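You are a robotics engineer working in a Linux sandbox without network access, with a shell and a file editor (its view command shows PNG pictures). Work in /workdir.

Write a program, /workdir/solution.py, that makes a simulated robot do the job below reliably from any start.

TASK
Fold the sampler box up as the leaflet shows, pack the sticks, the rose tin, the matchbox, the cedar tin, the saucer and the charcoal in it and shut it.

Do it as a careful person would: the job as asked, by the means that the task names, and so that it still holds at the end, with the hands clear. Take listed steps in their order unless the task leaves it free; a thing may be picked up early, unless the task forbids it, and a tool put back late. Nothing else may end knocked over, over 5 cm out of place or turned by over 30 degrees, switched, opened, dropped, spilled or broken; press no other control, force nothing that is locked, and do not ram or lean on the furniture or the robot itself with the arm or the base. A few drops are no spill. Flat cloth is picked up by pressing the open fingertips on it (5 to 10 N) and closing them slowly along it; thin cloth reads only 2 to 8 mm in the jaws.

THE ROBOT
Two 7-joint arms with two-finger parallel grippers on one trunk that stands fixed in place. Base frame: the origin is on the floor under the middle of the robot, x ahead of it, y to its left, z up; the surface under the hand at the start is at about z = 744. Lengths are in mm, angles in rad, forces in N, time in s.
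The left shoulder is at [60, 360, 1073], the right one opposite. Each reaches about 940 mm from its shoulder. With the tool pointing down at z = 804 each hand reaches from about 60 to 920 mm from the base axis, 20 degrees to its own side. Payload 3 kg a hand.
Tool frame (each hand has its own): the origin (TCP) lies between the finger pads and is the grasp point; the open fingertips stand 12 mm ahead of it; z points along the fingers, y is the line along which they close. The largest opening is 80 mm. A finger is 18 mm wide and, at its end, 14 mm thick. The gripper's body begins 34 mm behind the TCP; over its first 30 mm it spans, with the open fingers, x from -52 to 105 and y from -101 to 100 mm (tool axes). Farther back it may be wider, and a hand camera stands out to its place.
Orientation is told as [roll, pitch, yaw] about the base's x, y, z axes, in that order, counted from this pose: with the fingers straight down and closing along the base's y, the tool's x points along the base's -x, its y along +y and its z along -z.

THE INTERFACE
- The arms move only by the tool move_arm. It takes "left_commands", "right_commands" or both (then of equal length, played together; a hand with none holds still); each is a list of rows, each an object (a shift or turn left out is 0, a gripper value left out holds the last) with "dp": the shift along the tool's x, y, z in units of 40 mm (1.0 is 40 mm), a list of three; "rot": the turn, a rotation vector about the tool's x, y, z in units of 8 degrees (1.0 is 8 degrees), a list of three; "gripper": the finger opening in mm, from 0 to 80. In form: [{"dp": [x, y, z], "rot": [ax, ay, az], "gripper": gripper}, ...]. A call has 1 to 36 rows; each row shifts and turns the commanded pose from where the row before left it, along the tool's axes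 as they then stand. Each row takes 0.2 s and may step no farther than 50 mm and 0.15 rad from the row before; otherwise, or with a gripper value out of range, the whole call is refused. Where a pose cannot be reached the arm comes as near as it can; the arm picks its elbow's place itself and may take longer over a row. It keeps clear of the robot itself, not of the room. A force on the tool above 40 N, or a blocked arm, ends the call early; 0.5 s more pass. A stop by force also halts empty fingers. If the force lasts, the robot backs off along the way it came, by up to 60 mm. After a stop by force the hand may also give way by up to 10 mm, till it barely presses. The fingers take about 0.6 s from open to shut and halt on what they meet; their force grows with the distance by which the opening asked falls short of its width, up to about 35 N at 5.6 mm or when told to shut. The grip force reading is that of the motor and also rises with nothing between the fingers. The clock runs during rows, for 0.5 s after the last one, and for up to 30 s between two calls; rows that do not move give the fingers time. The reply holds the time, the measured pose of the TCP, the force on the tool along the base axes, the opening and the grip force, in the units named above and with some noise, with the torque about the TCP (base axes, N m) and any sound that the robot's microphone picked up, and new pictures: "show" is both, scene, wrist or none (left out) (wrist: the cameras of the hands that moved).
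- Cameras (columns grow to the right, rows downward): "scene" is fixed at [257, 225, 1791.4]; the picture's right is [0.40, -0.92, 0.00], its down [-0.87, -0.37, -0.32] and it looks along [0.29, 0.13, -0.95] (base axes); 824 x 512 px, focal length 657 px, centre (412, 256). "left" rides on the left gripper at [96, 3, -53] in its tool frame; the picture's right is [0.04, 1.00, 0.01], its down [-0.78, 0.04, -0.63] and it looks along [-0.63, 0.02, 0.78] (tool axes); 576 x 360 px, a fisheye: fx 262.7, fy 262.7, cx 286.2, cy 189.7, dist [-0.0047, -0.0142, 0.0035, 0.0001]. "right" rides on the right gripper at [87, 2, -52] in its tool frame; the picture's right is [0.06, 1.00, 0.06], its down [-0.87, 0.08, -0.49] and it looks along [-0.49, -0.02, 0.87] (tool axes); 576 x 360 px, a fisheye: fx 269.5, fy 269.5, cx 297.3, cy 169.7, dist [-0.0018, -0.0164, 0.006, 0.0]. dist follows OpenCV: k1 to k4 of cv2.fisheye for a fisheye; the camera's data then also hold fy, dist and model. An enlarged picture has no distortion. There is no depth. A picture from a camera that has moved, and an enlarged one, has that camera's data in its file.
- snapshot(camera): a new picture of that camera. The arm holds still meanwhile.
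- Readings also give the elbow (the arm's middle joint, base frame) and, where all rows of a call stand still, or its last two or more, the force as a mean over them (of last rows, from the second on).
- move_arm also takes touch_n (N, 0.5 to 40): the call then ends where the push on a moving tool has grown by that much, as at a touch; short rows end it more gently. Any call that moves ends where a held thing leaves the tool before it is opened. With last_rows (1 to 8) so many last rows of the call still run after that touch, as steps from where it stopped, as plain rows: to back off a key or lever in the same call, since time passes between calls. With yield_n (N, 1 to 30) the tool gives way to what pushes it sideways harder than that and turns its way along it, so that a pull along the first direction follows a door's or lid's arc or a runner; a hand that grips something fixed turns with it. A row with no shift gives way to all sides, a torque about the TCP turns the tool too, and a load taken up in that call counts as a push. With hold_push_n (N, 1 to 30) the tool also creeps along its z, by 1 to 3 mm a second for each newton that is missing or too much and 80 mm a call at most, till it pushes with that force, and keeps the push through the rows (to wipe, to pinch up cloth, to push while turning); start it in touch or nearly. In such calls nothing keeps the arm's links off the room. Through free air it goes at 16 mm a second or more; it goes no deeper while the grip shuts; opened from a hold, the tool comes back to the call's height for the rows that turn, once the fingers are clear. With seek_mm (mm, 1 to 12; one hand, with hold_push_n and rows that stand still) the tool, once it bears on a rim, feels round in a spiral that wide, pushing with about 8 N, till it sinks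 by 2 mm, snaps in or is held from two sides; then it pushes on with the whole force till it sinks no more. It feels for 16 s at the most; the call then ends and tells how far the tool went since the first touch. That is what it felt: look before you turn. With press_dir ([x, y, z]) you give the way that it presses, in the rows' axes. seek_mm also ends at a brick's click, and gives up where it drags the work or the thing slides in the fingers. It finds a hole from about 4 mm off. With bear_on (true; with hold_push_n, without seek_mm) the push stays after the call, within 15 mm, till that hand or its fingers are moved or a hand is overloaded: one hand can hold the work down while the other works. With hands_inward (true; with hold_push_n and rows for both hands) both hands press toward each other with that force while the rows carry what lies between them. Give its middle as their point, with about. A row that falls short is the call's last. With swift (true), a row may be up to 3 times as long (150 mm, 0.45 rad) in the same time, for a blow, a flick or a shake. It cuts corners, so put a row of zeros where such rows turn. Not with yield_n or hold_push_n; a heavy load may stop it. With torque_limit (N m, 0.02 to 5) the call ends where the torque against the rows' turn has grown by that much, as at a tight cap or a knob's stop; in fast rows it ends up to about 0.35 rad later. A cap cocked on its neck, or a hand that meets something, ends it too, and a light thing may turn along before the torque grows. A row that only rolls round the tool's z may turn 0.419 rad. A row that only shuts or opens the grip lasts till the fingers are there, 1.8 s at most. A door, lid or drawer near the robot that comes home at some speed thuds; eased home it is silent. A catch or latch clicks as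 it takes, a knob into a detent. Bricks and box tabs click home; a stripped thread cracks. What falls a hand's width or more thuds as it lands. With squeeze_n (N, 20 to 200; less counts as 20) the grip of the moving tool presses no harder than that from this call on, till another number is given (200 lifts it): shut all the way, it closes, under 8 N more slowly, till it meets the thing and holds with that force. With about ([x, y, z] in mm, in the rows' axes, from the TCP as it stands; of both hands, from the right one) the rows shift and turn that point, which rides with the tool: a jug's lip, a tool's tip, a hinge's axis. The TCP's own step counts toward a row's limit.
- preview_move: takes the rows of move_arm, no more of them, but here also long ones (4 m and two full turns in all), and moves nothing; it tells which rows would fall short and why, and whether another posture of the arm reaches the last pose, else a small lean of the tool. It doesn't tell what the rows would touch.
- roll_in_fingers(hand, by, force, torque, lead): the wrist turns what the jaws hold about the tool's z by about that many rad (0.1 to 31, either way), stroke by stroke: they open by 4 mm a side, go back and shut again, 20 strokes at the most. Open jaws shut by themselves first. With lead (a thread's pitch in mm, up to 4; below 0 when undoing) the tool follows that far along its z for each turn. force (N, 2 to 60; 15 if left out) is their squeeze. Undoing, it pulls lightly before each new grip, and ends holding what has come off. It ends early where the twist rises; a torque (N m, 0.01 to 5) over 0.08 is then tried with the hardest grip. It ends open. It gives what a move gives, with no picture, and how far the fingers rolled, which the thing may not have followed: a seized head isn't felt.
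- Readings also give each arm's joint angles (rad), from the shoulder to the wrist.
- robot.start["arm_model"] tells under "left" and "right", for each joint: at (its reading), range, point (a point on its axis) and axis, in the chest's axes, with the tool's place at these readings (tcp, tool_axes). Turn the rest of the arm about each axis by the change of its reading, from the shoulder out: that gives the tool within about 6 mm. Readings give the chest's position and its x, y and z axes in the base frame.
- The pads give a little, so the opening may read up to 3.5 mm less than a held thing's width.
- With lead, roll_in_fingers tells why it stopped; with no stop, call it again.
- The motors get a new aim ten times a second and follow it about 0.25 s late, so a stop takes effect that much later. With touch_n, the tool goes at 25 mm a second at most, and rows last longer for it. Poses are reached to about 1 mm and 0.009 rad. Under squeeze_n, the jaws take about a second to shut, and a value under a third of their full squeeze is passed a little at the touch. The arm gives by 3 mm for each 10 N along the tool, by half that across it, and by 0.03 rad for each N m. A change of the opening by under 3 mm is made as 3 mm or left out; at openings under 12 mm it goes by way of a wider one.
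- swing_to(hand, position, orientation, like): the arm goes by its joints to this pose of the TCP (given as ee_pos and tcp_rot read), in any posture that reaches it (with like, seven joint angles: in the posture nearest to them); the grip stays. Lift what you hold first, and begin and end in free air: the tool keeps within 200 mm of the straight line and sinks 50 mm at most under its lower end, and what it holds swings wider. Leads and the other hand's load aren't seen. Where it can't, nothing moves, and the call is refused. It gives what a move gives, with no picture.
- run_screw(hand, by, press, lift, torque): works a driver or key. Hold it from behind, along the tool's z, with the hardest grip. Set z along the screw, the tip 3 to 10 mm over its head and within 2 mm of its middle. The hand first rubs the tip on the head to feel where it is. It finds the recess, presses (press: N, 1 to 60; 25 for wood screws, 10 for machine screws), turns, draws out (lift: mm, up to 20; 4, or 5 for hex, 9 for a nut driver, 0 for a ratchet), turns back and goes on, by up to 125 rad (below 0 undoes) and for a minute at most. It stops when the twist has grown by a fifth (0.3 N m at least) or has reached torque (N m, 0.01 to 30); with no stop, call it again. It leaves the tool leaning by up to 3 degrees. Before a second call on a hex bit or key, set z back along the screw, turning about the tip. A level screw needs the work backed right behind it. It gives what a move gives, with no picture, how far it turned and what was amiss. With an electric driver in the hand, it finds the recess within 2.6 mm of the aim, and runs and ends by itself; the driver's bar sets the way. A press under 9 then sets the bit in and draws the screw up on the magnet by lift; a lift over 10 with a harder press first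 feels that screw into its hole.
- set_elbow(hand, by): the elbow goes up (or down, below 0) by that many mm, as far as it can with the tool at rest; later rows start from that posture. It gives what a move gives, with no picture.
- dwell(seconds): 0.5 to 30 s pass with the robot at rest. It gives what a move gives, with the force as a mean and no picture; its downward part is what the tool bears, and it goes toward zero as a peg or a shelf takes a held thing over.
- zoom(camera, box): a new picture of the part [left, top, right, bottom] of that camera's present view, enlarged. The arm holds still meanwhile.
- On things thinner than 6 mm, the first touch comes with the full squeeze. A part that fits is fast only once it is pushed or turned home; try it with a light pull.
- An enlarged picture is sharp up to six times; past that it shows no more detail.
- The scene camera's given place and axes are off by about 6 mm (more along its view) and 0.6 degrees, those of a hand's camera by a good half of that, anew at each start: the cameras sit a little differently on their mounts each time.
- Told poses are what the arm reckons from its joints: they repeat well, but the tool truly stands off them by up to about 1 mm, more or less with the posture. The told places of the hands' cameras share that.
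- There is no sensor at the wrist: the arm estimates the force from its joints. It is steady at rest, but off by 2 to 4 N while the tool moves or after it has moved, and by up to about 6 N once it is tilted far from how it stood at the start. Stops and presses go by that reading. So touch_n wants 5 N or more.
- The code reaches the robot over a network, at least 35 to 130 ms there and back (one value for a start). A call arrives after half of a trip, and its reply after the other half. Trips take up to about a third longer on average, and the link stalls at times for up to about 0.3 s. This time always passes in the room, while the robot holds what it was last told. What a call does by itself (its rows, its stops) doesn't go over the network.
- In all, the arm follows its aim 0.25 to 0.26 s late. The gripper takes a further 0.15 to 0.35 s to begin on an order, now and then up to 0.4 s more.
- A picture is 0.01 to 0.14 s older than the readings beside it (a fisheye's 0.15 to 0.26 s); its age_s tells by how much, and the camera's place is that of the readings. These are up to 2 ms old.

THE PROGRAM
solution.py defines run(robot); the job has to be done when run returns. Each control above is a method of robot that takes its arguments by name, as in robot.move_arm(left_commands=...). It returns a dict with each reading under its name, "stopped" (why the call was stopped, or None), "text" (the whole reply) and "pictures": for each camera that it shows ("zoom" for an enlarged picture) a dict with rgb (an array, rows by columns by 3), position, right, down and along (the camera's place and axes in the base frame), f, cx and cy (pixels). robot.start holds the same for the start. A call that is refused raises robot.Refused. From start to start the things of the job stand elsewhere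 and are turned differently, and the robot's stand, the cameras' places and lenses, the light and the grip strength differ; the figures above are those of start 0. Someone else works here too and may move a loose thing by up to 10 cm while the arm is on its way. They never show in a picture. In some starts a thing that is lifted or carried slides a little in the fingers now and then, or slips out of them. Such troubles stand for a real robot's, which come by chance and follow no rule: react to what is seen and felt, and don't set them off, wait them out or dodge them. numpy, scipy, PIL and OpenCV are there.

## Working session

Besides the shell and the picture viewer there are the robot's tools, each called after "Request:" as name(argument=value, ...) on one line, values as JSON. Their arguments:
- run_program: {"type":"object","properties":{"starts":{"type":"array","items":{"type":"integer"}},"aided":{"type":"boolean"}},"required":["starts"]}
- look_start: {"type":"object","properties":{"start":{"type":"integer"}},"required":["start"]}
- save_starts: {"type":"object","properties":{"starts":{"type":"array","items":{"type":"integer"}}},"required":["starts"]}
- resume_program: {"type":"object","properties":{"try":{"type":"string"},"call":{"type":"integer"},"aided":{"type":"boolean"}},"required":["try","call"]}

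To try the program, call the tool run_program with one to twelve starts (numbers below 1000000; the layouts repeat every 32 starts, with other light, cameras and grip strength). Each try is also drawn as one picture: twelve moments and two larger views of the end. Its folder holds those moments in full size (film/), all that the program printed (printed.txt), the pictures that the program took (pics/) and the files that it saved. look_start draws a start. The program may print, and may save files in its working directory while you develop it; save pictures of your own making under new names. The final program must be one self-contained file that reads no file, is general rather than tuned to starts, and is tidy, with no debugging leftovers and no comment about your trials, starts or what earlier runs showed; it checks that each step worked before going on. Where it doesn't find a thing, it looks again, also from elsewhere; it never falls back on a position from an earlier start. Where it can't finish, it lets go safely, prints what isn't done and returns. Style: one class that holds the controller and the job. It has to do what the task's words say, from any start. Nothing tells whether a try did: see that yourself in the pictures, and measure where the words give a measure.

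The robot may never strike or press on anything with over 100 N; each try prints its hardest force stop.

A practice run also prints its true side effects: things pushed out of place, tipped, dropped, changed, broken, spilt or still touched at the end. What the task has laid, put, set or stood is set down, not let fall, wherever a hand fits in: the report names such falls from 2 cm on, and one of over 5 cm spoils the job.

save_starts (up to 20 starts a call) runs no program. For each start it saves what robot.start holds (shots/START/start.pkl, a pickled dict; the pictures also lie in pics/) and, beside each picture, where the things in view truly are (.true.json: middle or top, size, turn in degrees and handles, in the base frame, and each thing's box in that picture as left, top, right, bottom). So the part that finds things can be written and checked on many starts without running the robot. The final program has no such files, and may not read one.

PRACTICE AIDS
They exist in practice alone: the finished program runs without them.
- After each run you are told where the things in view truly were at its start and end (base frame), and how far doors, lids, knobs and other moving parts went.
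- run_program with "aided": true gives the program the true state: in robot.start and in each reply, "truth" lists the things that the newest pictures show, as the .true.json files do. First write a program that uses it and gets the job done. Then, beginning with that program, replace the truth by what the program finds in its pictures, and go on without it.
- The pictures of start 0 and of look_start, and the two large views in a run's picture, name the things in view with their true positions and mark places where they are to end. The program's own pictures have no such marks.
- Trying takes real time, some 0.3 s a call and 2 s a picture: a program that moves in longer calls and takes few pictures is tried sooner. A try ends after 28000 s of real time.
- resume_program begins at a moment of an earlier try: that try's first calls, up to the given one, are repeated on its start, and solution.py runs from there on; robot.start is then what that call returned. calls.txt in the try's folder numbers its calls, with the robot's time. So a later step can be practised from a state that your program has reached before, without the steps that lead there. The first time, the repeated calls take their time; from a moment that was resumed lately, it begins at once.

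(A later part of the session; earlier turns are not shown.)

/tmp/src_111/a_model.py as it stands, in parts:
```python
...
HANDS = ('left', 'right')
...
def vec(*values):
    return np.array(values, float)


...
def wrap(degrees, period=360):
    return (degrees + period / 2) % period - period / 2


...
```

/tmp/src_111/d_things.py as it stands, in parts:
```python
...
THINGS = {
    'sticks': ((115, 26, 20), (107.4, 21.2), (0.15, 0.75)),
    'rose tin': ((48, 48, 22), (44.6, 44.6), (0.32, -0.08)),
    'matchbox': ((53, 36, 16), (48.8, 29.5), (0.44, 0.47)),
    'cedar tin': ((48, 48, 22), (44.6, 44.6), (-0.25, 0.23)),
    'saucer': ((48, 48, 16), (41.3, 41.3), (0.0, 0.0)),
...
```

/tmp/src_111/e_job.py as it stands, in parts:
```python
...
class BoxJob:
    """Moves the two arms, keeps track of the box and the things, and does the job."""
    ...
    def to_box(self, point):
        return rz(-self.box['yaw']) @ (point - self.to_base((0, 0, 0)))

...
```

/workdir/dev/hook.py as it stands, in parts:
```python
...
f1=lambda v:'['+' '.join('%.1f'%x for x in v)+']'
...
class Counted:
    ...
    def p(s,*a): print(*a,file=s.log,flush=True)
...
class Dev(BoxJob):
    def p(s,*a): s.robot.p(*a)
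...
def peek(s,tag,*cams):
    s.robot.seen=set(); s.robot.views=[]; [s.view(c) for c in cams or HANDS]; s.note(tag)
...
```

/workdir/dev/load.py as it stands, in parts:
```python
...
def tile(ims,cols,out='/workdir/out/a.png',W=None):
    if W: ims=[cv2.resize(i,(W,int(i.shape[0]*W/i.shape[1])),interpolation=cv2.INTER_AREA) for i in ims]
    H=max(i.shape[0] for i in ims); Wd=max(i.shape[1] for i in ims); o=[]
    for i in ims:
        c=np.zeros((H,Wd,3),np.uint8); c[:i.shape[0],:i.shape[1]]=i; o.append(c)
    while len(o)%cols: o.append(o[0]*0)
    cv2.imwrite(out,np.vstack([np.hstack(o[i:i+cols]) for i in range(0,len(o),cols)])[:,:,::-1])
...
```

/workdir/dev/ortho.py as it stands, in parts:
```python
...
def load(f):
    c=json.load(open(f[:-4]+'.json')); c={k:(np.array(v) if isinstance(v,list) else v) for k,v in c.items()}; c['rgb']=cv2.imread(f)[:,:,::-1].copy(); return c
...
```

```bash
cd /workdir; cat src/g_pack.py
```

```text
    # ----- Finding the things -----------------------------------------------------------------

    def others(self, name):
        return [thing for thing in (*self.things.values(), *self.contents()) if thing['name'] != name]

    def may_stand(self, name, points):
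        depth, along, _ = np.moveaxis(self.on_table(points), -1, 0)
        return np.all([depth > -15, depth < TABLE_DEPTH - 10, along > self.leaflet - TABLE_END, along < self.station + 350,
                       (depth < LEAFLET_FOOT - 10) | (along < self.leaflet - 10),
                       *[gap_to(other, points) > 5 for other in self.others(name)]], 0)

    def thing_camera(self, hand):
        camera, = self.cameras([self.view(hand)])
        return colour_maps(camera, self.box['z'], self.hands_now() + box_solids(self.box) + self.walls())

    def look_down(self, point, yaw):
        self.travel('right', self.within_reach('right', self.in_open((point, rz(self.edge[1] + yaw) @ DOWN))))
        self.grip('right', 80, hold=1)
        return self.thing_camera('right')

    def spot_things(self, names):
        """Looks over the table, from one place after another, till it is sure of these things."""
        middle = (self.leaflet - TABLE_END + self.station - 150) / 2
        scores = dict.fromkeys(names, LIKELY)
        self.park('left')
        for depth, along, yaw in ((260, 0, 0), (130, 30, 90), (300, 0, 150), (130, 200, 90)):
            camera = self.look_down(self.table_point(depth, middle + along, 290), yaw)
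            for name in [name for name in names if scores[name] < SURE]:
                score, thing = find_thing(camera, name, self.table_point(260, middle + 100), 400, partial(self.may_stand, name))
                if score > scores[name]:
                    scores[name], self.things[name] = score, thing
            if min(scores.values()) >= SURE:
                break
        if min(scores.values()) <= LIKELY:
            raise Setback('not seen: ' + ', '.join(name for name in names if name not in self.things))

    def find_astray(self, name):
        """Looks from three sides at where a thing left the hand; it may lie in the box, on others or aslant."""
        dropped = self.astray[name]
        self.park('left')
        cameras = [self.look_down(dropped['foot'] + vec(0, 0, 170), yaw) for yaw in (0, 80, 160)]
        del self.astray[name]
        for packed in self.contents():
            score, thing = refit_thing(cameras, packed)
            if score > SURE and gap_to(packed, dropped['foot']) < 70:
                self.check_place(packed, thing)
        guesses = [find_thing(camera, name, dropped['foot'], 130, partial(self.may_stand, name))[1] for camera in cameras]
        flat = best_of(*[fit_thing(cameras, guess, shift=(9, 9, 2)) for guess in (*guesses, dropped) if guess])
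        loose = best_of(*[fit_thing(cameras, guess, (20, 20, 10), (35, 35, 40), 1000) for guess in (flat[1], dropped)])
        score, thing = best_of(flat, (loose[0] - 0.02, loose[1]))
        if score > LIKELY:
            thing['foot'][2] = max(thing['foot'][2], self.box['z'] + CARD * self.is_in_box(thing))
            self.things[name] = thing

    def is_in_box(self, thing):
        return abs(self.to_box(thing['foot'])[:2]).max() < 85

    def check_place(self, place, thing):
        """Counts the thing as packed if it lies flat in its place in the box, and else as still to be packed."""
        name = thing['name']
        self.things.pop(name, None)
        self.packed.pop(name, None)
        if math.dist(thing['foot'], place['foot']) < 7 and not thing.get('aslant'):
            self.packed[name] = dict(thing, foot=self.to_box(thing['foot']), yaw=thing['yaw'] - self.box['yaw'])
        else:
            self.things[name] = thing

    def locate_things(self):
        for name in list(self.astray):
            self.find_astray(name)
        missing = [name for name in THINGS if name not in self.things and name not in self.packed]
        if missing:
            self.spot_things(missing)

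    def look_at(self, hand, seen):
        """Measures a thing anew, from the hand above it."""
        name, camera = seen['name'], self.thing_camera(hand)
        score, thing = best_of(refit_thing([camera], seen), find_thing(camera, name, seen['foot'], 130, partial(self.may_stand, name)))
        if score < LIKELY:
            self.lose(name, seen['foot'])
            raise Setback(f'the {name} is gone from its place')
        thing['yaw'] = seen['yaw'] + (0 if is_round(thing) else wrap(thing['yaw'] - seen['yaw'], 180))
        self.things[name] = thing
        return thing

    def lose(self, name, point):
        self.things.pop(name, None)
        self.astray[name] = dict(name=name, size=THINGS[name][0], foot=vec(*point[:2], self.box['z']), yaw=self.box['yaw'])

    # ----- Packing ----------------------------------------------------------------------------

    def obstacles(self, name):
        return self.walls(3) + box_solids(self.box) + [thing_solid(thing) for thing in self.others(name)]

    def grasp(self, thing, twist, lean):
        """The pose that holds the thing; `twist` is the hand's yaw against the thing's."""
        height = max(4.5 + TIP * cos(lean) + 7 * abs(sin(lean)), thing['size'][2] / 2 + 3)
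        return thing['foot'] + vec(0, 0, height), rz(thing['yaw'] + twist) @ ry(lean) @ DOWN, None

    def room_for(self, pose, opening, obstacles):
        """The hand's least gap to anything, where a gap at its body counts for half."""
        body = pose[0] + BODY_POINTS @ pose[1].T
        return min(least_gap(finger_points(pose, opening), obstacles), least_gap(body, obstacles) / 2,
                   (body[:, 2].min() - self.box['z']) / 2 - 2)

    def grasps(self, thing, upright):
        """Ways to take the thing, the best first: hand, twist, lean and opening.

        Unless the hand is to be upright and square to the thing, it may lean or take it askew.
        """
        obstacles, found = self.obstacles(thing['name']), []
        square = 'tilt' in thing or upright and not is_round(thing)
        for hand in HANDS:
            natural = bearing(thing['foot'] - self.arms[hand]['point'][0]) - 70 * self.arms[hand]['side']
            for twist in range(0, 360, 180 if square else 10):
                along, across, _ = rim_of(dict(thing, yaw=-twist)).T
                width = 2 * across[abs(along) < 10].max()
                merit = ((thing['size'][1] - width) / 2 - 12 * (twist % 90 > 0 and not is_round(thing))
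                         - abs(wrap(thing['yaw'] + twist - natural)) / 40 - 14 * (hand == 'left')
                         - 10 * sum(math.dist(foot, thing['foot']) < 15 and abs(wrap(thing['yaw'] + twist - yaw)) < 25
                                    for foot, yaw in self.tried))
                leans = [0] if upright else sorted(range(-48, 49, 2), key=abs) * int(width < 72)
                leans = [lean for lean in leans if 8 < spare_reach(self.arms[hand], self.grasp(thing, twist, lean)) < 460]
                for lean in leans[:3] + leans[3:9:2] + leans[10::7]:
                    pose = self.grasp(thing, twist, lean)
                    strain = abs(lean) / 2 + max(20 - spare_reach(self.arms[hand], pose), 0) / 2
                    for opening in (min(width + 24, 80), width + 8):
                        room = self.room_for(pose, opening, obstacles)
                        if room > 0.5:
                            found.append((merit + 2 * min(room, 6) + (opening - width) / 4 - strain, hand, twist, lean, opening))
        return [way[1:] for way in sorted(found, reverse=True)]

    def free_places(self, thing, limit):
        """Places on the table for the thing, clear of the others and to the right of `limit`, the best first."""
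        points = lattice(range(50, 290, 15), np.arange(limit - 15, self.leaflet - TABLE_END + 60, -15), (0,))
        feet = self.edge[0] + points @ rz(self.edge[1]).T
        found = []
        for yaw in (thing['yaw'], thing['yaw'] + wrap(self.edge[1] - thing['yaw'], 180)):
            rim = feet[:, None] + rim_of(dict(thing, yaw=yaw))
            depth, along, _ = np.moveaxis(self.on_table(rim), -1, 0)
            gap = np.min([np.full(len(feet), 40)] + [gap_to(other, rim).min(1) for other in self.others(thing['name'])], 0)
            score = 8 * gap - np.linalg.norm(feet - thing['foot'], axis=1) / 2 + points[:, 1] - abs(points[:, 0] - 150)
            found += [(score[k], dict(thing, foot=feet[k], yaw=yaw))
                      for k in np.flatnonzero((along.max(1) < limit) & (depth.min(1) > 25) & (gap > 12))]
        return [place for _, place in sorted(found, key=lambda entry: -entry[0])]

    def places_in_box(self, thing):
        point, yaw, aside = PLACES[thing['name']]
        return [dict(thing, foot=self.to_base((*point, CARD)), yaw=self.box['yaw'] + yaw + half,
                     aside=rz(self.box['yaw'])[:, :2] @ aside) for half in (0, 180)]

    def places_on_the_way(self, thing):
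        """Places before the box from which one hand, upright, reaches the thing's place in the box."""
        def reaches(arm, place, spare):
            return spare_reach(arm, self.grasp(place, 0, 0)) > spare

        arms = [arm for arm in self.arms.values() if reaches(arm, self.places_in_box(thing)[0], 10)]
        return [place for place in self.free_places(thing, self.on_table(self.to_base((0, -170, 0)))[1])
                if math.dist(place['foot'], thing['foot']) > 25 and any(reaches(arm, place, 25) for arm in arms)]

    def carry_path(self, start, goal, thing, place):
        """Low over the other things, and higher only where a wall of the box is to be crossed."""
        ends = [raised(pose, self.box['z'] + 34 - where['foot'][2]) for pose, where in ((start, thing), (goal, place))]
        corners = [ends[0], *map(self.in_open, ends), ends[1]]
        path = [ends[0]]
        for a, b in zip(corners, corners[1:]):
            count = steps_between(a, b, 24, 7.5) * (not np.allclose(a[0], b[0]) or not np.allclose(a[1], b[1]))
            path += [between(a, b, (k + 1) / count) for k in range(count)]
        return [raised(pose, 30 * self.is_by_wall(pose, thing)) for pose in path]

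    def is_by_wall(self, pose, thing):
        x, y, _ = self.to_box(pose[0])
        return self.box['near side'] > 20 and max(abs(x), -y) < 135 + thing['size'][0] / 2

    def reach_for(self, thing, places, upright):
        """Brings a hand above the thing, such that it can take it to one of the places."""
        def suits(place, hand, goal):
            """Whether the hand gets there and, on the table, can later take the thing up again upright."""
            arm, again = self.arms[hand], [self.grasp(place, twist, 0) for twist in (0, 180)]
            if np.linalg.norm((backed(goal, WRIST_BACK)[0] - arm['point'][0])[:2]) < 300 or spare_reach(arm, goal) < 10:
                return False
            return upright or (max(spare_reach(arm, again[0]) for arm in self.arms.values()) > 25 and self.room_for(goal, opening, obstacles) > 2
                               and any(self.room_for(pose, thing['size'][1] + 8, obstacles) > 4 for pose in again))

        obstacles, tries = self.obstacles(thing['name']), dict.fromkeys(HANDS, 60)
        for hand, twist, lean, opening in self.grasps(thing, upright):
            start, held = self.grasp(thing, twist, lean), squared(thing, twist)
            turned = [dict(place, yaw=place['yaw'] - twist * (upright and is_round(thing))) for place in places if tries[hand] > 0]
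            options = islice((place for place in turned if suits(place, hand, self.grasp(place, held, lean))), 2)
            for place in sorted(options, key=lambda place: abs(wrap(place['yaw'] + held - thing['yaw'] - twist))):
                goal = self.grasp(place, held, lean)
                path = [backed(start, 90), start, *self.carry_path(start, goal, thing, place), goal, raised(goal, 140)]
                tries[hand] -= 1
                if min(self.room_for(pose, opening, obstacles) for pose in path[:-2]) > 0.5 and self.reach_ease(hand, path) > 0.15:
                    self.park(OTHER[hand])
                    if self.postures(hand, self.route(path)):
                        self.travel(hand, *path)
                        self.go(hand, backed(start, 90, opening), hold=1)
                        return hand, twist, lean, place
                    tries[hand] -= 10
        return None

    def carry(self, name, places_for, upright):
        """Takes a thing to the best of places_for(thing) and sets it down. Returns the hand, or None if neither can."""
        for _ in range(4):
            seen = self.things[name]
            plan = self.reach_for(seen, places_for(seen), upright)
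            if not plan:
                return None
            hand, twist, lean, place = plan
            thing = self.look_at(hand, seen)
            if max(math.dist(thing['foot'], seen['foot']), math.dist(thing['size'], seen['size']), abs(thing['yaw'] - seen['yaw'])) < 8:
                break
        else:
            raise Setback(f'the {name} is not where it was seen')
        start = self.grasp(thing, twist, lean)
        self.tried.append((thing['foot'], thing['yaw'] + twist))
        taken = self.take(hand, thing, start), thing, start[1][:, 1]
        aside = place.pop('aside', 0)
        position, axes, _ = self.grasp(place, squared(thing, twist), lean)
        path = self.carry_path(start, (position + aside, axes), thing, place)
        self.go(hand, path[0], stride=15, hold=1)
        sag = -self.slide_in_hand(hand, taken)[2]
        self.go(hand, *[raised(pose, max(sag, 0)) for pose in path], stride=26, hold=1)
        self.set_down(hand, (position - self.slide_in_hand(hand, taken), axes, None), aside)
        self.tried.clear()
        if not place.get('aslant'):
            del self.astray[name]
            self.things[name] = place
        return hand

    def take(self, hand, thing, pose):
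        """Lowers the hand onto a thing and grips it. Returns its camera's picture of that."""
        name = thing['name']
        self.lose(name, thing['foot'])
        self.go(hand, raised(pose, 55 if self.is_by_wall(pose, thing) else thing['size'][2] / 2 + 14), stride=25)
        if self.touch(hand, pose) and self.measured(hand)[0][2] > pose[0][2] + 4:
            raise Setback(f'a finger met something beside the {name}')
        self.close_on(hand, name, thing['size'][1], self.jaws[hand] - 2, squeeze=20)
        camera = self.thing_camera(hand)
        if pose[1][2, 2] < -cos(10) and math.dist(fit_thing([camera], thing)[1]['foot'], thing['foot']) > 8:
            raise Setback(f'the {name} is not held by its middle')
        return camera

    def set_down(self, hand, goal, aside):
        """Lowers what the hand holds beside its place, brings it over just clear of the ground and lets it down."""
        beside = goal[0] + aside, goal[1]
        self.go(hand, raised(beside, 28), stride=15)
        if self.touch(hand, raised(beside, 3), 7) and self.measured(hand)[0][2] > goal[0][2] + 8:
            raise Setback(f'the {self.holds[hand][0]} does not come down in its place')
        self.go(hand, raised(beside, 3), raised(goal, 3), stride=3)
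        self.touch(hand, raised(goal, -8), 6, 1.2)
        self.release(hand, 4)
        self.go(hand, raised(self.aim[hand], 25), stride=10)
        self.go(hand, raised(self.aim[hand], 70), hold=1)

    def slide_in_hand(self, hand, taken):
        """How far the held thing has slid since it was taken."""
        camera, thing, jaw_axis = taken
        if self.opening(hand) < thing['size'][1] - 8:
            raise Setback(f'the {thing["name"]} slipped out of the fingers')
        (along, up, _), _ = slide_of(camera, thing, jaw_axis, self.view(hand)['rgb'])
        return along * np.cross(self.aim[hand][1][:, 1], (0, 0, 1)) + vec(0, 0, up)

    def clear_space(self):
        """Sets aside the things that lie where the blank or a finger has to go."""
        limit = min(self.station - 228, *[self.on_table(self.to_base(corner))[1] - 15
                                          for x, y in ((82, -193), (135, -140)) for corner in ((x, y, 0), (-x, y, 0))])
        for name in THINGS:
            self.locate_things()
            depth, along, _ = self.on_table(self.things[name]['foot'] + rim_of(self.things[name])).T
            if (along > limit)[depth < 270].any() and not self.carry(name, partial(self.free_places, limit=limit - 8), False):
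                raise Setback(f'the {name} is in the way and no hand can move it')
        self.review()

    def pack(self, last):
        """Packs the things up to this one. What can't be taken upright is first set down before the box."""
        names = list(THINGS)[:list(THINGS).index(last) + 1]
        for _ in range(6):
            self.locate_things()
            name = next((name for name in names if name not in self.packed), None)
            if name is None:
                return
            hand = not self.things[name].get('aslant') and self.carry(name, self.places_in_box, True)
            thing = self.things[name]
            if hand:
                self.look(hand)
                score, found = refit_thing([self.thing_camera(hand)], thing)
                if score > LIKELY:
                    self.check_place(self.places_in_box(thing)[0], found)
                else:
                    self.lose(name, thing['foot'])
            elif not self.carry(name, self.places_on_the_way, False):
                if not self.is_in_box(thing):
                    raise Setback(f'no hand can bring the {name} into the box')
                self.check_place(thing, dict(thing, aslant=False))
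        raise Setback(f'the {name} does not come to lie in its place')

    # ----- Shutting ---------------------------------------------------------------------------

    def under_flap(self, wall, lid, lean, opening, along=176, thick=14):
        """The left hand with its front finger behind the flap."""
        return self.pose(on_lid(wall, lid, along, -15), rx(-lean), (0, -opening / 2 - thick, TIP), opening)

    def behind_lid(self, wall, lid, along, lean, opening=80):
        """The left hand with its rear finger on the lid's outside."""
        return self.pose(on_lid(wall, lid, along, 1.5), rx(-lean), (0, opening / 2, TIP), opening)

    def astride_lid(self, lid, back, along=70):
        """The left hand with one finger on the lid and the other behind the back wall, at Y = back."""
        point = on_lid(90, lid, along, 0)
        return self.pose(point, rx(-math.degrees(math.acos((back - point[1]) / 80))), (0, -40, TIP))

    def on_front_wall(self, z, y=-84):
        """The right hand over the front wall, leaning away from the left one."""
        return self.pose((-25, y, z), rx(49) @ rz(90), (9, 0, TIP), 60)

    def before_flap(self, y, z):
        return self.pose((0, y, z), rx(49) @ rz(90), (-9, 0, TIP), 60)

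    def on_flap(self, flap, out, lid=161):
        """The right hand on the flap, so far from its hinge that it folds and doesn't drag the lid down."""
        _, y, z = on_lid(90, lid, 163.8, 0)
        return self.before_flap(y + 27 * cos(lid + flap) + out * sin(lid + flap), z + 27 * sin(lid + flap) - out * cos(lid + flap))

    def lid_rising(self, beyond=0):
        return [self.under_flap(wall, lid, lean, opening, thick=thick) for wall, lid, lean, opening, thick in (
            (8, 14, 30, 14, 14), (20, 30, 35, 14, 14), (36, 50, 35, 25, 14), (52, 70, 35, 40, 14), (68, 90, 38, 50, 11),
            (82, 110, 40, 60, 5)) if lid > beyond]

    def lid_coming_over(self):
        return [self.behind_lid(*stage) for stage in ((89, 125, 122, 42, 64), (90, 140, 122, 42), (90, 140, 60, 41), (90, 140, 5, 40))]

    def shutting_strokes(self):
        return [('left', [self.under_flap(2, 5, 25, 14, 205), *self.lid_rising(), *self.lid_coming_over(), self.astride_lid(185, 92),
                          self.behind_lid(90, 90, 60, 20)]),
                ('right', [self.on_front_wall(90), self.on_front_wall(47), self.before_flap(-130, 90), self.before_flap(-125, 120),
                           self.on_flap(104, 0), self.before_flap(-130, 90)])]

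    def lid_angle(self):
        return self.box['back wall'] + self.box['lid']

    def shut_lid(self):
        if self.lid_angle() < 155:
            self.bring_lid_over()
            self.tuck_flap_in()
        else:
            self.travel('right', self.before_flap(-130, 120), self.on_front_wall(115, -55), beside=self.behind_lid(90, 90, 60, 20))
            self.travel('left', self.behind_lid(90, 90, 60, 20))
            self.press_lid()
        if 160 < self.lid_angle() < 179:
            self.press_lid()
        if self.lid_angle() < 177:
            raise Setback('the lid does not stay shut')
        for hand in HANDS:
            self.park(hand)

    def press_lid(self):
        """Presses the lid home by its front, where the flap sticks on its way down."""
        self.go('right', self.on_front_wall(115, -55))
        self.touch('right', self.on_front_wall(40, -55), 20, 2)
        self.go('right', self.on_front_wall(90, -55), self.before_flap(-130, 90), hold=2)
        self.look(*HANDS, expect={'back wall': 88, 'lid': 94, 'flap': 85})

    def bring_lid_over(self):
        """Brings the lid over with the left hand, while the right one holds the box."""
        holder, strokes = self.on_front_wall, dict(self.shutting_strokes())
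        self.park('left')
        self.travel('right', *strokes['right'], beside=self.behind_lid(90, 140, 122, 42))
        self.go('right', holder(90), hold=1)
        self.travel('left', *strokes['left'])
        self.grip('left', 14, hold=1)
        self.look(*HANDS)
        wall, lid = self.box['back wall'], self.lid_angle()
        over = self.astride_lid(141, 93, 72)
        self.go('right', holder(90), holder(56), stride=15)
        self.go('right', holder(47), stride=2, hold=1)
        if self.box['lid'] > 25 and lid > 70:       # once creased, it would double up if it were pushed high up
            behind = over[0] + rz(self.box['yaw']) @ vec(0, 130 + 160 * max(cos(lid), 0), 0), over[1], 80
            self.go('left', behind, stride=20, hold=1)
        else:
            self.go('left', self.under_flap(wall, lid, 25, 14, 205), stride=20)
            self.go('left', self.under_flap(wall, lid, 25, 14), stride=8)
            self.go('left', *self.lid_rising(min(lid, 100)), stride=30)
            self.go('left', *self.lid_coming_over(), stride=15)
        self.go('left', over, stride=8, hold=1)
        self.look(*HANDS, expect={'back wall': 88, 'lid': 55})
        self.require('lid', 35)
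        self.go('right', holder(54, -86), stride=2)
        self.go('right', holder(60, -105), self.before_flap(-130, 90))

    def tuck_flap_in(self):
        """The right hand folds the flap in behind the front wall, while the left one lowers the lid."""
        astride, guide = self.astride_lid, self.before_flap
        self.go('left', astride(150, 90, 72), astride(159, 87, 71), stride=8)
        self.go('right', guide(-125, 120), self.on_flap(40, 20), hold=1)
        self.look(*HANDS, expect={'back wall': 88, 'lid': 72, 'flap': 56})
        self.go('right', *[self.on_flap(flap, out) for flap, out in ((40, 3), (60, 1), (80, 0), (104, -3))], stride=5, hold=1)
        self.move([astride(lid, 87) for lid in (162, 167, 173)], [guide(y, 69) for y in (-69.5, -71.5, -73)], stride=2)
        self.go('right', guide(-110, 70), guide(-130, 90))
        self.go('left', astride(176, 90), astride(185, 92), stride=2, hold=1)
        self.go('left', astride(172, 96), stride=3)
        self.go('left', self.behind_lid(90, 90, 60, 20), stride=10, hold=1)
        self.look(*HANDS, expect={'back wall': 88, 'lid': 94, 'flap': 85})
```

```bash
cd /workdir; sed -n '36,50p;280,352p' runs/111_start387/log.txt | cut -c1-170 | grep -v "travel\|park\|reach_for"; sed -n '486,517p' runs/111_start387/log.txt | cut -c1-170; ls runs/111_start387/*.pkl | grep packed; dev/py <<'E'
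from load import *
import glob
ims=[pickle.load(open(f,'rb'))['view']['rgb'] for f in sorted(glob.glob('/workdir/runs/111_start387/packed*.pkl'))]
tile(ims,3,W=576)
E
```

```text
  L #52 draw_to_edge:20 0.90 mv[0 0 -0]
    m #53 withdraw:3 l[89 319 148] F[-2 -1 -0] w0.0 c310
    m #55 raise_near_sid:16 l[45 67 11] F[0 -3 0] w69.9 c183
    m #56 withdraw:3 r[95 -167 150] F[-1 2 -2] w0.0 c178
    m #58 raise_near_sid:19 r[-114 -19 20] F[-1 -0 -2] w60.0 c134
    m #59 raise_near_sid:20 l[45 68 5] F[-3 3 26] w70.2 r[-114 -20 2] F[-2 0 1] w60.0 c139
    m #60 raise_near_sid:21 l[47 68 5] F[3 1 24] w70.2 r[-69 -19 40] F[-5 2 1] w60.6 c116
  L #62 raise_near_sid:22 0.92 mv[3 -1 0] NS=67?
    m #63 raise_near_sid:24 r[-50 -20 47] F[-2 0 -1] w60.0 c111
!! SETBACK stopped in row 6 (left hand): the force on the tool passed its limit at 40 N (the readings are from after the stop); the commanded pose is now the mea [('raise
  L #66 setback 
    m #68 withdraw:3 r[-64 -20 89] F[-1 1 -1] w60.0 c105
    m #69 withdraw:3 l[45 79 48] F[0 -1 -1] w69.9 c117
== pack_sticks MARK 327 769s
    m #328 withdraw:3 l[-1 287 149] F[-1 -2 0] w80.1 c169
    m #330 withdraw:3 r[-0 -82 148] F[-1 1 -1] w34.5 c524
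    m #332 look_down:2 r[91 -359 278] F[-1 1 1] w79.8 c687
    m #335 look_down:2 r[46 -325 278] F[-1 1 -1] w79.8 c662
  S #336 sti? ros? mat? ced? sau? cha?
  A #339 r sti? mv2
    m #340 take:4 r[42 -253 29] F[-1 2 1] w49.8 c688
    m #341 take:5 r[42 -254 4] F[-2 0 1] w49.8 c691
    m #342 take:7 r[43 -254 4] F[-2 0 1] w25.2 c691
    m #344 carry:19 r[42 -253 39] F[-3 2 -0] w25.2 c682
  H #345 [0.0 0.0 0.0] sti? w25.2
    m #346 carry:21 r[-2 58 68] F[-1 1 -0] w25.2 c414
  H #347 [0.0 0.0 0.0] sti? w25.2
    m #348 set_down:3 r[-2 59 36] F[-1 1 1] w25.2 c422
    m #349 set_down:4 r[-2 58 10] F[-1 -0 1] w25.2 c431
    m #350 set_down:6 r[-2 63 10] F[-0 0 -0] w25.2 c427
    m #351 set_down:7 r[-2 64 7] F[-0 2 -0] w25.2 c427
    m #352 set_down:8 r[-2 64 7] F[0 2 -0] w29.1 c427
    m #353 set_down:9 r[-2 63 31] F[0 0 -1] w29.1 c420
    m #354 set_down:10 r[-2 63 102] F[-1 1 -0] w29.1 c402
  L #355 pack:11 0.89 mv[-1 1 -0]
  P #356 [0.6 -0.7] sti?
== pack_rose_tin MARK 357 810s
    m #358 withdraw:3 r[-1 61 148] F[0 -0 -0] w29.1 c393
  A #362 r ros? mv1
    m #363 take:4 r[240 -346 30] F[-2 1 1] w71.7 c612
    m #364 take:5 r[240 -345 4] F[-2 0 1] w71.7 c611
    m #365 take:7 r[240 -345 4] F[-2 -0 1] w48.0 c611
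    m #367 carry:19 r[239 -345 38] F[-2 -0 1] w48.0 c612
  H #368 [0.0 0.0 0.0] ros? w48.0
    m #369 carry:21 r[-52 5 68] F[-0 0 0] w48.0 c412
  H #370 [0.0 0.0 0.0] ros? w48.0
    m #371 set_down:3 r[-52 4 35] F[-1 0 -0] w48.0 c407
    m #372 set_down:4 r[-52 5 10] F[-0 0 2] w48.0 c404
    m #373 set_down:6 r[-53 9 10] F[-1 1 0] w48.0 c402
    m #374 set_down:7 r[-53 9 7] F[-2 0 1] w48.0 c401
    m #375 set_down:8 r[-53 9 7] F[-1 0 1] w51.9 c401
    m #376 set_down:9 r[-53 8 32] F[0 1 -0] w51.9 c406
    m #377 set_down:10 r[-53 8 102] F[-2 -0 1] w51.9 c412
  L #378 pack:11 0.82 mv[0 -0 0]
  P #379 [-0.6 0.2] ros?
== pack_matchbox MARK 380 838s
    m #381 withdraw:3 r[-53 9 148] F[-1 3 1] w51.9 c425
  A #385 r mat? mv2
    m #386 take:4 r[240 -253 26] F[0 1 -0] w60.0 c712
    m #387 take:5 r[241 -252 4] F[-0 1 1] w60.0 c716
    m #388 take:7 r[241 -253 4] F[-1 1 0] w35.4 c716
    m #390 carry:19 r[240 -253 38] F[0 1 -1] w35.4 c710
  H #391 [0.0 0.0 0.0] mat? w35.4
    m #392 carry:21 r[41 13 68] F[-1 1 1] w35.4 c470
  H #393 [-1.4 1.2 -5.0] mat? w35.4
    m #394 set_down:3 r[43 12 39] F[-0 1 -1] w35.4 c480
    m #395 set_down:4 r[43 12 15] F[-1 1 -0] w35.4 c486
    m #396 set_down:6 r[46 16 15] F[-1 -0 1] w35.4 c484
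    m #397 set_down:7 r[47 16 11] F[-1 0 0] w35.4 c486
    m #398 set_down:8 r[47 16 11] F[-1 0 0] w39.3 c486
    m #399 set_down:9 r[47 16 36] F[0 1 -1] w39.3 c477
    m #400 set_down:10 r[47 17 106] F[-1 0 1] w39.3 c462
  L #401 pack:11 0.80 mv[1 0 0]
  P #402 [0.9 -2.8] mat?
== pack_cedar_tin MARK 403 864s
== shut_lid MARK 553 1041s
    m #554 withdraw:3 r[33 -42 148] F[-2 -1 0] w37.2 c477
    m #555 travel r[-25 -78 152] F[-1 0 -1] w37.2 [-0.6 -0.2 1.0 2.8 1.7 0.8 -2.5] [96 -300 1392]
    m #556 bring_lid_over:5 r[-26 -78 96] F[-1 -1 0] w60.0 c633
    m #557 travel l[16 357 149] F[-1 -2 -1] w80.1 [0.8 0.1 -0.7 2.5 0.8 0.8 -0.7] [165 334 1381]
    m #558 bring_lid_over:7 l[15 357 148] F[-1 -2 -1] w14.4 c412
  L #560 bring_lid_over:8 0.87 mv[-1 0 -0]
    m #561 bring_lid_over:11 r[-25 -78 63] F[-0 -1 -3] w60.0 c417
    m #562 bring_lid_over:12 r[-25 -78 58] F[0 -3 17] w60.0 c418
    m #563 bring_lid_over:17 l[15 357 26] F[-0 -2 0] w14.4 r[-24 -79 58] F[-0 -2 19] w60.0 c409
    m #564 bring_lid_over:18 l[15 329 23] F[-1 -1 0] w14.1 r[-24 -78 58] F[0 -2 17] w60.0 c382
    m #565 bring_lid_over:19 l[14 46 188] F[-2 -1 0] w60.3 r[-24 -78 58] F[1 -2 19] w60.0 c134
    m #566 bring_lid_over:20 l[15 55 81] F[-1 -2 1] w79.8 r[-24 -78 58] F[0 -2 19] w60.0 c159
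    m #567 bring_lid_over:21 l[15 63 71] F[-2 -1 2] w79.8 r[-24 -78 58] F[0 -3 19] w60.0 c168
  L #569 bring_lid_over:22 0.91 mv[-0 1 -0] BW=90? lid=52?
    m #570 bring_lid_over:24 r[-25 -80 61] F[1 -2 -2] w60.0 c169
    m #571 bring_lid_over:25 r[1 -136 82] F[1 -1 -2] w60.0 c224
    m #572 tuck_flap_in:3 l[15 55 54] F[-1 -3 2] w80.1 c199
    m #573 tuck_flap_in:4 r[0 -106 106] F[-0 -0 -3] w60.0 c167
  L #575 tuck_flap_in:5 0.63 mv[0 -2 -0] lid=70?
    m #576 tuck_flap_in:6 r[1 -75 70] F[0 -4 -1] w60.0 c145
    m #577 tuck_flap_in:7 l[16 55 42] F[0 2 5] w80.1 r[0 -80 63] F[1 -4 -3] w60.0 c133
    m #578 tuck_flap_in:8 r[1 -136 83] F[1 -3 -2] w60.0 c183
    m #579 tuck_flap_in:9 l[16 54 44] F[-9 4 28] w80.1 c164
    m #580 tuck_flap_in:10 l[14 57 54] F[0 -1 1] w80.1 c148
    m #581 tuck_flap_in:11 l[15 51 124] F[-1 -0 -3] w79.8 c167
  L #583 tuck_flap_in:12 0.94 mv[-0 -2 -0] BW=87? lid=87? flap=85?
    m #584 press_lid:2 r[-25 -50 122] F[-0 -0 -3] w60.0 c81
    m #585 press_lid:3 r[-24 -50 76] F[1 -1 3] w60.0 c90
    m #586 press_lid:4 r[-1 -135 82] F[-1 -1 -2] w60.0 c169
  L #588 press_lid:5 0.95 mv[0 0 -0]
!! SETBACK the lid does not stay shut [('shut_lid', 2072)]
runs/111_start387/packed356.pkl
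runs/111_start387/packed379.pkl
runs/111_start387/packed402.pkl
runs/111_start387/packed444.pkl
runs/111_start387/packed486.pkl
runs/111_start387/packed552.pkl
```

View /workdir/out/a.png

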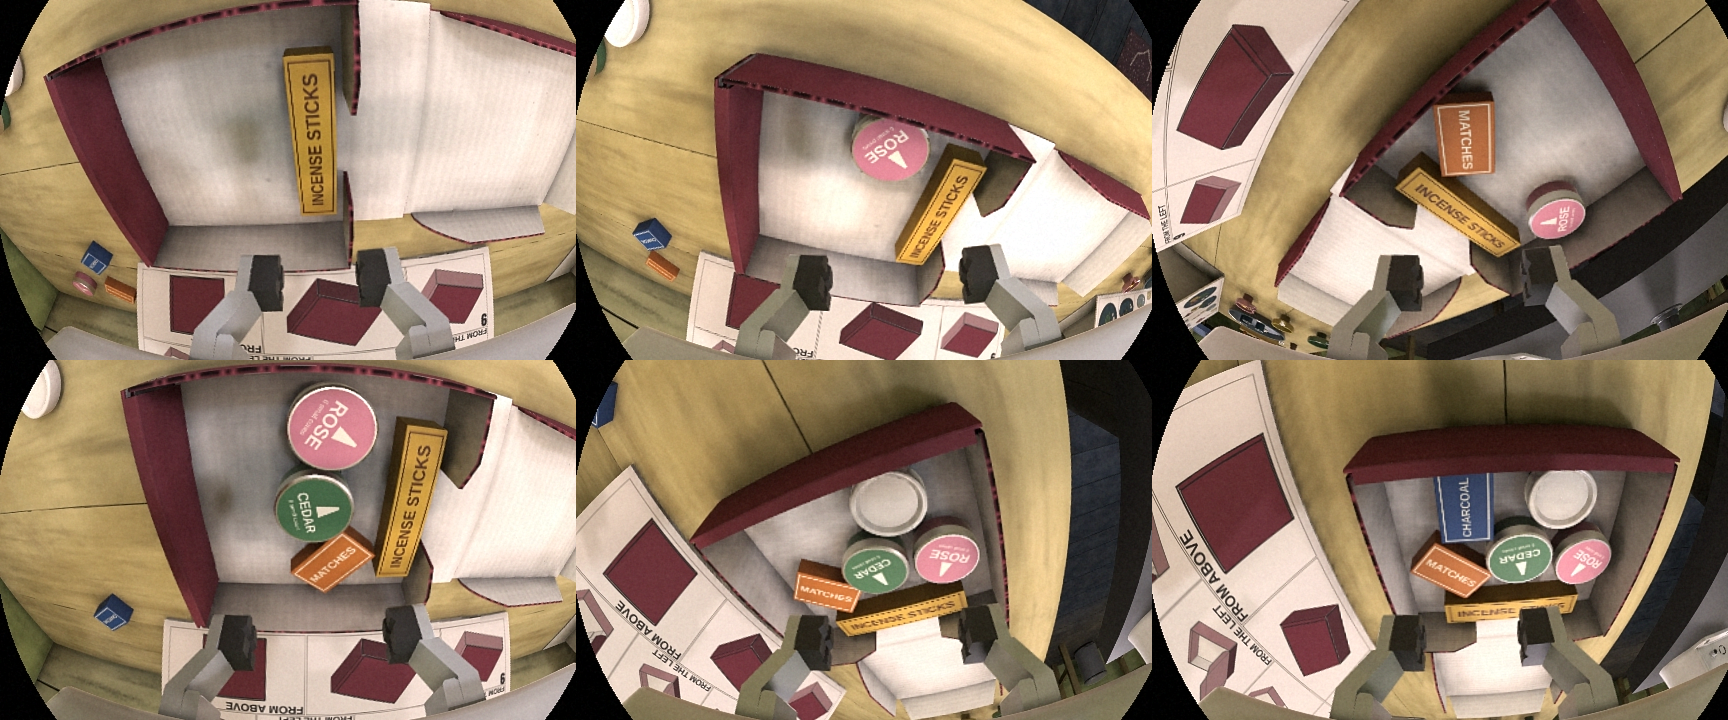

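```bash
cd /workdir; sed -n 1,60p src/d_things.py; sed -n '432,485p' runs/111_start387/log.txt | cut -c1-150 | grep -v "travel\|park\|reach_for\|withdraw"; cat dev/x.py
```

```text
# ---------------------------------------------------------------------------------------------
# The things to pack
# ---------------------------------------------------------------------------------------------

# name: (length, width and height; length and width of the frame or rim on top; tint against the card's white)
THINGS = {
    'sticks': ((115, 26, 20), (107.4, 21.2), (0.15, 0.75)),
    'rose tin': ((48, 48, 22), (44.6, 44.6), (0.32, -0.08)),
    'matchbox': ((53, 36, 16), (48.8, 29.5), (0.44, 0.47)),
    'cedar tin': ((48, 48, 22), (44.6, 44.6), (-0.25, 0.23)),
    'saucer': ((48, 48, 16), (41.3, 41.3), (0.0, 0.0)),
    'charcoal': ((52, 34, 20), (47.9, 27.9), (-0.23, -0.37)),
}
# name: (X and Y in the box; yaw; how far beside that place it is lowered, clear of its neighbours).
# The places leave room for the fingers, and for the wings and the flap that come down later.
PLACES = {
    'sticks': ((-2, 63), 0, (0, -5)),
    'rose tin': ((-53, 9), 21, (1, -4)),
    'matchbox': ((45, 18), 140, (-4, -5)),
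    'cedar tin': ((-4, 1), 5, (3, -9)),
    'saucer': ((-29, -44), 73, (1, -4)),
    'charcoal': ((33, -42), 90, (2, -4)),
}
SURE, LIKELY = 0.70, 0.55               # scores of a match


def is_round(thing):
    return thing['size'][0] == thing['size'][1]


def squared(thing, twist):
    """The hand's yaw against the thing's, once the closing jaws have turned the thing square to them."""
    if is_round(thing):
        return twist
    return twist - wrap(twist - 90 * (abs(wrap(twist, 180)) > bearing(thing['size'][1::-1])), 180)


def outline_of(thing, margin=0):
    """The thing's corners around its own middle, counterclockwise, in the base frame's axes."""
    half = vec(*thing['size'][:2]) / 2 + margin
    corners = [(cos(a), sin(a)) for a in range(0, 360, 10)] if is_round(thing) else [(1, 1), (-1, 1), (-1, -1), (1, -1)]
    return corners * half @ rz(thing['yaw'])[:2, :2].T


def rim_of(thing):
    """Points all along the thing's outline, around its foot."""
    corners = np.pad(outline_of(thing), ((0, 0), (0, 1)))
    shares = np.arange(0, 1, 1 if is_round(thing) else 0.05)
    return np.concatenate([corners + share * (np.roll(corners, 1, 0) - corners) for share in shares])


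def thing_solid(thing, margin=0):
    return placed(prism(outline_of(thing, margin), 0, thing['size'][2] + margin), thing['foot'], np.eye(3))


def gap_to(thing, points):
    """How far points of the base frame are from the thing, seen from above."""
    local = (points[..., :2] - thing['foot'][:2]) @ rz(thing['yaw'])[:2, :2]
    if is_round(thing):
        return np.linalg.norm(local, axis=-1) - thing['size'][0] / 2
== pack_charcoal MARK 487 961s
  A #492 r cha? mv1
    m #493 take:4 r[150 -236 28] F[-1 1 1] w76.2 c599
    m #494 take:5 r[151 -236 5] F[0 1 1] w76.2 c594
    m #495 take:7 r[151 -236 4] F[-0 0 1] w50.7 c594
    m #497 carry:19 r[150 -236 39] F[-2 -1 -1] w50.7 c597
  H #498 [0.0 0.0 0.0] cha? w50.7
    m #499 carry:21 r[-12 -200 39] F[-1 -1 1] w33.0 c584
!! SETBACK something slipped out of the fingers [('pack', 2011), ('carry', 1942), ('go', 1032), ('move', 1002)]
  L #502 setback 
    m #504 let_go:8 r[-12 -201 39] F[-1 -1 1] w6.0 c584
  L #514 setback 
    m #520 review:6 l[-20 230 270] F[-1 1 2] w80.1 r[-20 -110 271] F[-2 -1 0] w80.1 c247
  L #522 review:7 0.86 mv[1 -0 -0]
    m #525 look_down:2 r[46 -174 159] F[-2 1 1] w80.1 c595
    m #528 look_down:2 r[46 -174 158] F[-0 -1 -1] w80.1 c597
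    m #531 look_down:2 r[46 -173 159] F[0 -1 -1] w80.1 c600
  F #532 charcoal 19s cha? [-14 -199 0] [52 34 20] None
  A #535 r cha? mv1
    m #536 take:4 r[-14 -200 28] F[-2 1 1] w57.9 c646
    m #537 take:5 r[-14 -200 5] F[-0 1 2] w57.9 c650
    m #538 take:7 r[-14 -200 5] F[-0 1 2] w33.0 c651
    m #540 carry:19 r[-14 -200 39] F[-2 -0 -0] w33.0 c644
  H #541 [-0.0 -0.0 0.0] cha? w33.0
    m #542 carry:21 r[35 -46 68] F[-1 2 -1] w33.0 c494
  H #543 [0.0 0.0 0.0] cha? w33.0
    m #544 set_down:3 r[35 -46 35] F[-0 1 0] w33.0 c498
    m #545 set_down:4 r[35 -45 10] F[-1 1 -1] w33.0 c503
    m #546 set_down:6 r[33 -42 10] F[-2 -0 -0] w33.0 c500
    m #547 set_down:7 r[33 -42 8] F[-2 -1 0] w33.0 c500
    m #548 set_down:8 r[33 -42 8] F[-2 -1 0] w37.2 c500
    m #549 set_down:9 r[33 -42 33] F[-1 0 0] w37.2 c496
    m #550 set_down:10 r[33 -42 103] F[-1 1 -1] w37.2 c489
  L #551 pack:11 0.74 mv[1 -0 0]
  P #552 [0.2 0.3] sti? ros? mat? ced? sau? cha?

def shut_lid(self):
    if not self.__dict__.get('once'):
        self.once=1; self.box.update({'x':488.7,'y':0.3,'yaw':0,'back wall':82,'lid':98,'flap':85})
        self.aim={h:self.measured(h) for h in HANDS}; self.jaws={'left':80,'right':60}
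        self.look(*HANDS, expect={'back wall': 88, 'lid': 94, 'flap': 85})
        raise Setback('test')
    BoxJob.shut_lid(self)
Dev.shut_lid=shut_lid
```

```bash
cd /workdir; cat > dev/x.py <<'E'

def show(s):
    for n in THINGS:
        T=s.robot.truth.get(n)
        if T: s.p('  T',n,f1(s.to_box(vec(*T['centre']))),'%.0f'%wrap(T['yaw']-s.box['yaw']),T.get('size'),T['tilt'])
def shut_lid(self):
    self.peek('begin',*HANDS,'scene'); show(self)
    try: BoxJob.shut_lid(self)
    finally: self.peek('end',*HANDS,'scene'); show(self)
Dev.shut_lid=shut_lid
E
X=dev/x.py MF=0 dev/build 111_start387 553
```

```text
(no output)
```

Request:
resume_program(try="111_start387", call=553, aided=true)

```text
start 387: the program ran to its end; ended at 907 s after 47 calls; force stops 1, the hardest at 40 N; side effects: none; picture: runs/112_start387/film.png
truly, at the start (base frame, mm): sampler box middle [411.0, 17.0, 733.0], turned -2.0 degrees; sticks middle [441.0, -325.0, 741.0], turned -124.0 degrees; sampler box inside top [411.0, 19.0, 734.0], turned -2.0 degrees; rose tin middle [621.0, -443.0, 742.0], turned -10.0 degrees; matchbox middle [635.0, -351.0, 739.0], turned 47.0 degrees; cedar tin middle [318.0, -318.0, 742.0], turned 91.0 degrees; saucer middle [295.0, -252.0, 740.0], turned 175.0 degrees; charcoal middle [549.0, -322.0, 741.0], turned -64.0 degrees; box leaflet middle [688.0, -54.0, 864.0], turned -98.0 degrees; sampler box right side middle [522.0, 13.0, 733.0], turned to 0.0 degrees (shut 90.0, open 0.0); sampler box right front ear middle [518.0, -100.0, 733.0], turned to -0.0 degrees (shut 90.0, open 0.0); sampler box front wall middle [407.0, -94.0, 733.0], turned to -0.0 degrees (shut 90.0, open 0.0); sampler box wall top middle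 [406.0, -122.0, 733.0], turned to -0.0 degrees (shut 90.0, open 0.0); sampler box right back ear middle [526.0, 123.0, 733.0], turned to 0.0 degrees (shut 90.0, open 0.0); sampler box inner wall middle [405.0, -150.0, 733.0], turned to -0.0 degrees (shut 90.0, open 0.0); sampler box back wall middle [415.0, 128.0, 733.0], turned to -0.0 degrees (shut 90.0, open 0.0)
truly, at the end (base frame, mm): sampler box middle [434.0, -70.0, 733.0], turned -9.0 degrees; sampler box wall top middle [422.0, -153.0, 782.0], turned to 87.0 degrees (shut 90.0, open 0.0); sampler box lid flap middle [423.0, -144.0, 782.0], turned to 91.0 degrees (shut 90.0, open 0.0); sampler box front wall middle [421.0, -156.0, 758.0], turned to 89.4 degrees (shut 90.0, open 0.0); sampler box lid middle [436.0, -62.0, 792.0], turned to 86.1 degrees (shut 90.0, open 0.0); sampler box back wall middle [448.0, 17.0, 758.0], turned to 86.9 degrees (shut 90.0, open 0.0); sampler box right lid wing middle [514.0, -80.0, 774.0], turned to 94.5 degrees (shut 90.0, open 0.0); sampler box left back ear middle [388.0, 21.0, 758.0], turned to 89.4 degrees (shut 90.0, open 0.0); sampler box right side middle [520.0, -83.0, 758.0], turned to 89.1 degrees (shut 90.0, open 0.0); sampler box left lid wing middle [355.0, -55.0, 774.0], turned to 94.0 degrees (shut 90.0, open 0.0); sampler box left side middle [348.0, -57.0, 758.0], turned to 89.1 degrees (shut 90.0, open 0.0); box leaflet middle [688.0, -54.0, 864.0], turned -98.0 degrees
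truly, parts that move: sampler box right side turns from 90 (shut) to 0 (open) degrees: 0 at the start, 0 to 134.3 on the way, 89.1 at the end; sampler box right front ear turns from 90 (shut) to 0 (open) degrees: -0 at the start, -0.2 to 91.5 on the way, 89.9 at the end; sampler box front wall turns from 90 (shut) to 0 (open) degrees: -0 at the start, -0 to 90.6 on the way, 89.4 at the end; sampler box wall top turns from 90 (shut) to 0 (open) degrees: -0 at the start, -0 to 98.7 on the way, 87 at the end; sampler box right back ear turns from 90 (shut) to 0 (open) degrees: 0 at the start, -0.2 to 90.7 on the way, 89.3 at the end; sampler box inner wall turns from 90 (shut) to 0 (open) degrees: -0 at the start, -0 to 108.5 on the way, 92.1 at the end; sampler box back wall turns from 90 (shut) to 0 (open) degrees: -0 at the start, -2.5 to 90.5 on the way, 86.9 at the end; sampler box lid turns from 90 (shut) to 0 (open) degrees: 0 at the start, 0 to 86.2 on the way, 86.1 at the end
shut the lid the lid does not stay shut
```

```bash
cd /workdir; grep -v "    m " runs/112_start387/log.txt | cut -c1-250; grep "tuck_flap\|press_lid" runs/112_start387/log.txt | cut -c1-150; echo; for d in 403 390 394 410; do grep "m #.*tuck_flap_in:[679]" runs/111_start$d/log.txt | cut -c1-150; done; ls runs/112_start387/*.jpg; dev/py <<'E'
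from load import *
import glob
ims=[]
for f in sorted(glob.glob('/workdir/runs/112_start387/look*.pkl'))[1:6]:
    ims+=[v['rgb'] for v in pickle.load(open(f,'rb'))['views'] if v['name']=='right']
ims+=[v['rgb'] for v in pickle.load(open(f,'rb'))['views'] if v['name']=='left']
tile(ims,3,W=576)
E
```

```text
== shut_lid MARK 553 0s
  L #556 begin  err[-0.8 0.4 -0.2] y0.3 FW=90 WT=90(87) IW=90(92) lid=6? flap=55? NS=90 NFE=90 NBE=91 NWg=94? FS=90 FFE=90 FBE=90 FWg=95?
  T sticks [-1.9 62.9 12.3] -180 [115.0, 26.0, 20.0] 0
  T rose tin [-53.8 9.8 13.3] -34 [48.0, 48.0, 22.0] 0
  T matchbox [46.3 16.4 10.3] 140 [53.0, 36.0, 16.0] 0
  T cedar tin [-3.1 2.1 13.3] 11 [48.0, 48.0, 22.0] 0
  T saucer [-29.8 -43.3 11.3] 158 [48.0, 48.0, 16.0] 0
  T charcoal [32.7 -42.2 12.3] -91 [52.0, 34.0, 20.0] 0
  L #563 bring_lid_over:8 0.87 mv[-1 0 -0] err[-0.2 0.2 -0.2] y0.4 flap=54(56)
  L #572 bring_lid_over:22 0.93 mv[-0 1 -0] err[0.8 -0.7 -0.2] y0.5 BW=86 lid=58(56) NWg=94 FWg=95
  L #578 tuck_flap_in:5 0.64 mv[0 -2 -0] err[0.4 1.3 -0.2] y0.6 BW=89 lid=70
  L #586 tuck_flap_in:12 0.95 mv[0 -2 -0] err[-0.6 0.1 -0.2] y-0.2 BW=87 lid=86 flap=85(91)
  L #591 press_lid:5 0.95 mv[-0 -0 0] err[-0.5 0.2 -0.2] y-0.2
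  L #594 end  err[-0.5 0.2 -0.2] y-0.2
  T sticks [-2.1 62.7 12.3] 180 [115.0, 26.0, 20.0] 0
  T rose tin [-54.2 13.2 13.3] -33 [48.0, 48.0, 22.0] 0
  T matchbox [46.0 19.6 10.3] 141 [53.0, 36.0, 16.0] 0
  T cedar tin [-3.3 4.9 13.3] 12 [48.0, 48.0, 22.0] 0
  T saucer [-29.6 -40.7 11.3] 159 [48.0, 48.0, 16.0] 0
  T charcoal [32.9 -39.1 12.3] -90 [52.0, 34.0, 20.0] 0
!! SETBACK the lid does not stay shut [('shut_lid', 2072)]
  L #597 setback  err[-0.5 0.2 -0.2] y-0.2
!! FAIL RuntimeError('dev stop') [('attempt', 2150), ('report', 2286)]
  ! q left [1.175, 0.33, -0.429, 2.286, 0.927, 0.531, -0.176]
  ! q right [-0.691, 0.25, 0.834, 2.719, 1.593, 0.635, -2.815]
  L #600 fail  err[-0.5 0.2 -0.2] y-0.2
    m #575 tuck_flap_in:3 l[16 55 54] F[-0 -0 2] w79.8 c201
    m #576 tuck_flap_in:4 r[-0 -107 106] F[-1 -1 -1] w60.0 c169
  L #578 tuck_flap_in:5 0.64 mv[0 -2 -0] err[0.4 1.3 -0.2] y0.6 BW=89 lid=70
    m #579 tuck_flap_in:6 r[-0 -75 70] F[-1 -4 -0] w60.0 c146
    m #580 tuck_flap_in:7 l[16 55 42] F[-0 2 5] w80.1 r[-0 -79 63] F[1 -3 -2] w60.0 c133
    m #581 tuck_flap_in:8 r[-0 -136 84] F[-0 -2 -2] w60.0 c181
    m #582 tuck_flap_in:9 l[16 54 44] F[-8 2 28] w80.1 c164
    m #583 tuck_flap_in:10 l[14 57 53] F[-0 -1 1] w79.8 c148
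    m #584 tuck_flap_in:11 l[15 51 124] F[-1 -1 -3] w79.8 c168
  L #586 tuck_flap_in:12 0.95 mv[0 -2 -0] err[-0.6 0.1 -0.2] y-0.2 BW=87 lid=86 flap=85(91)
    m #587 press_lid:2 r[-25 -49 122] F[1 -1 -3] w60.0 c79
    m #588 press_lid:3 r[-25 -48 76] F[-1 1 4] w60.0 c88
    m #589 press_lid:4 r[-1 -137 82] F[-1 -1 -2] w60.0 c171
  L #591 press_lid:5 0.95 mv[-0 -0 0] err[-0.5 0.2 -0.2] y-0.2

    m #464 tuck_flap_in:6 r[1 -75 70] F[1 -2 3] w60.1 c160
    m #465 tuck_flap_in:7 l[15 54 42] F[-1 5 6] w79.9 r[0 -80 62] F[1 -2 2] w60.1 c159
    m #467 tuck_flap_in:9 l[15 54 35] F[-2 -1 8] w79.9 c212
    m #461 tuck_flap_in:6 r[-0 -75 70] F[3 -3 -0] w60.1 c161
    m #462 tuck_flap_in:7 l[16 54 41] F[0 5 6] w80.1 r[0 -80 63] F[3 -4 0] w60.1 c161
    m #464 tuck_flap_in:9 l[16 54 35] F[-2 -0 10] w80.1 c211
    m #479 tuck_flap_in:6 r[-0 -74 70] F[1 -0 -0] w60.0 c162
    m #480 tuck_flap_in:7 l[16 54 42] F[-2 6 5] w80.0 r[0 -81 62] F[1 -2 -0] w60.0 c161
    m #482 tuck_flap_in:9 l[16 55 34] F[-1 -0 11] w80.0 c214
    m #569 tuck_flap_in:6 r[-0 -74 70] F[0 -4 0] w59.8 c132
    m #570 tuck_flap_in:7 l[15 54 41] F[1 5 5] w79.9 r[-0 -80 62] F[0 -4 1] w59.8 c116
    m #572 tuck_flap_in:9 l[15 54 34] F[-2 -1 9] w79.9 c144
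runs/112_start387/fit556.jpg
runs/112_start387/fit563.jpg
runs/112_start387/fit572.jpg
runs/112_start387/fit578.jpg
runs/112_start387/fit586.jpg
runs/112_start387/fit591.jpg
runs/112_start387/fit594.jpg
runs/112_start387/fit597.jpg
runs/112_start387/fit600.jpg
```

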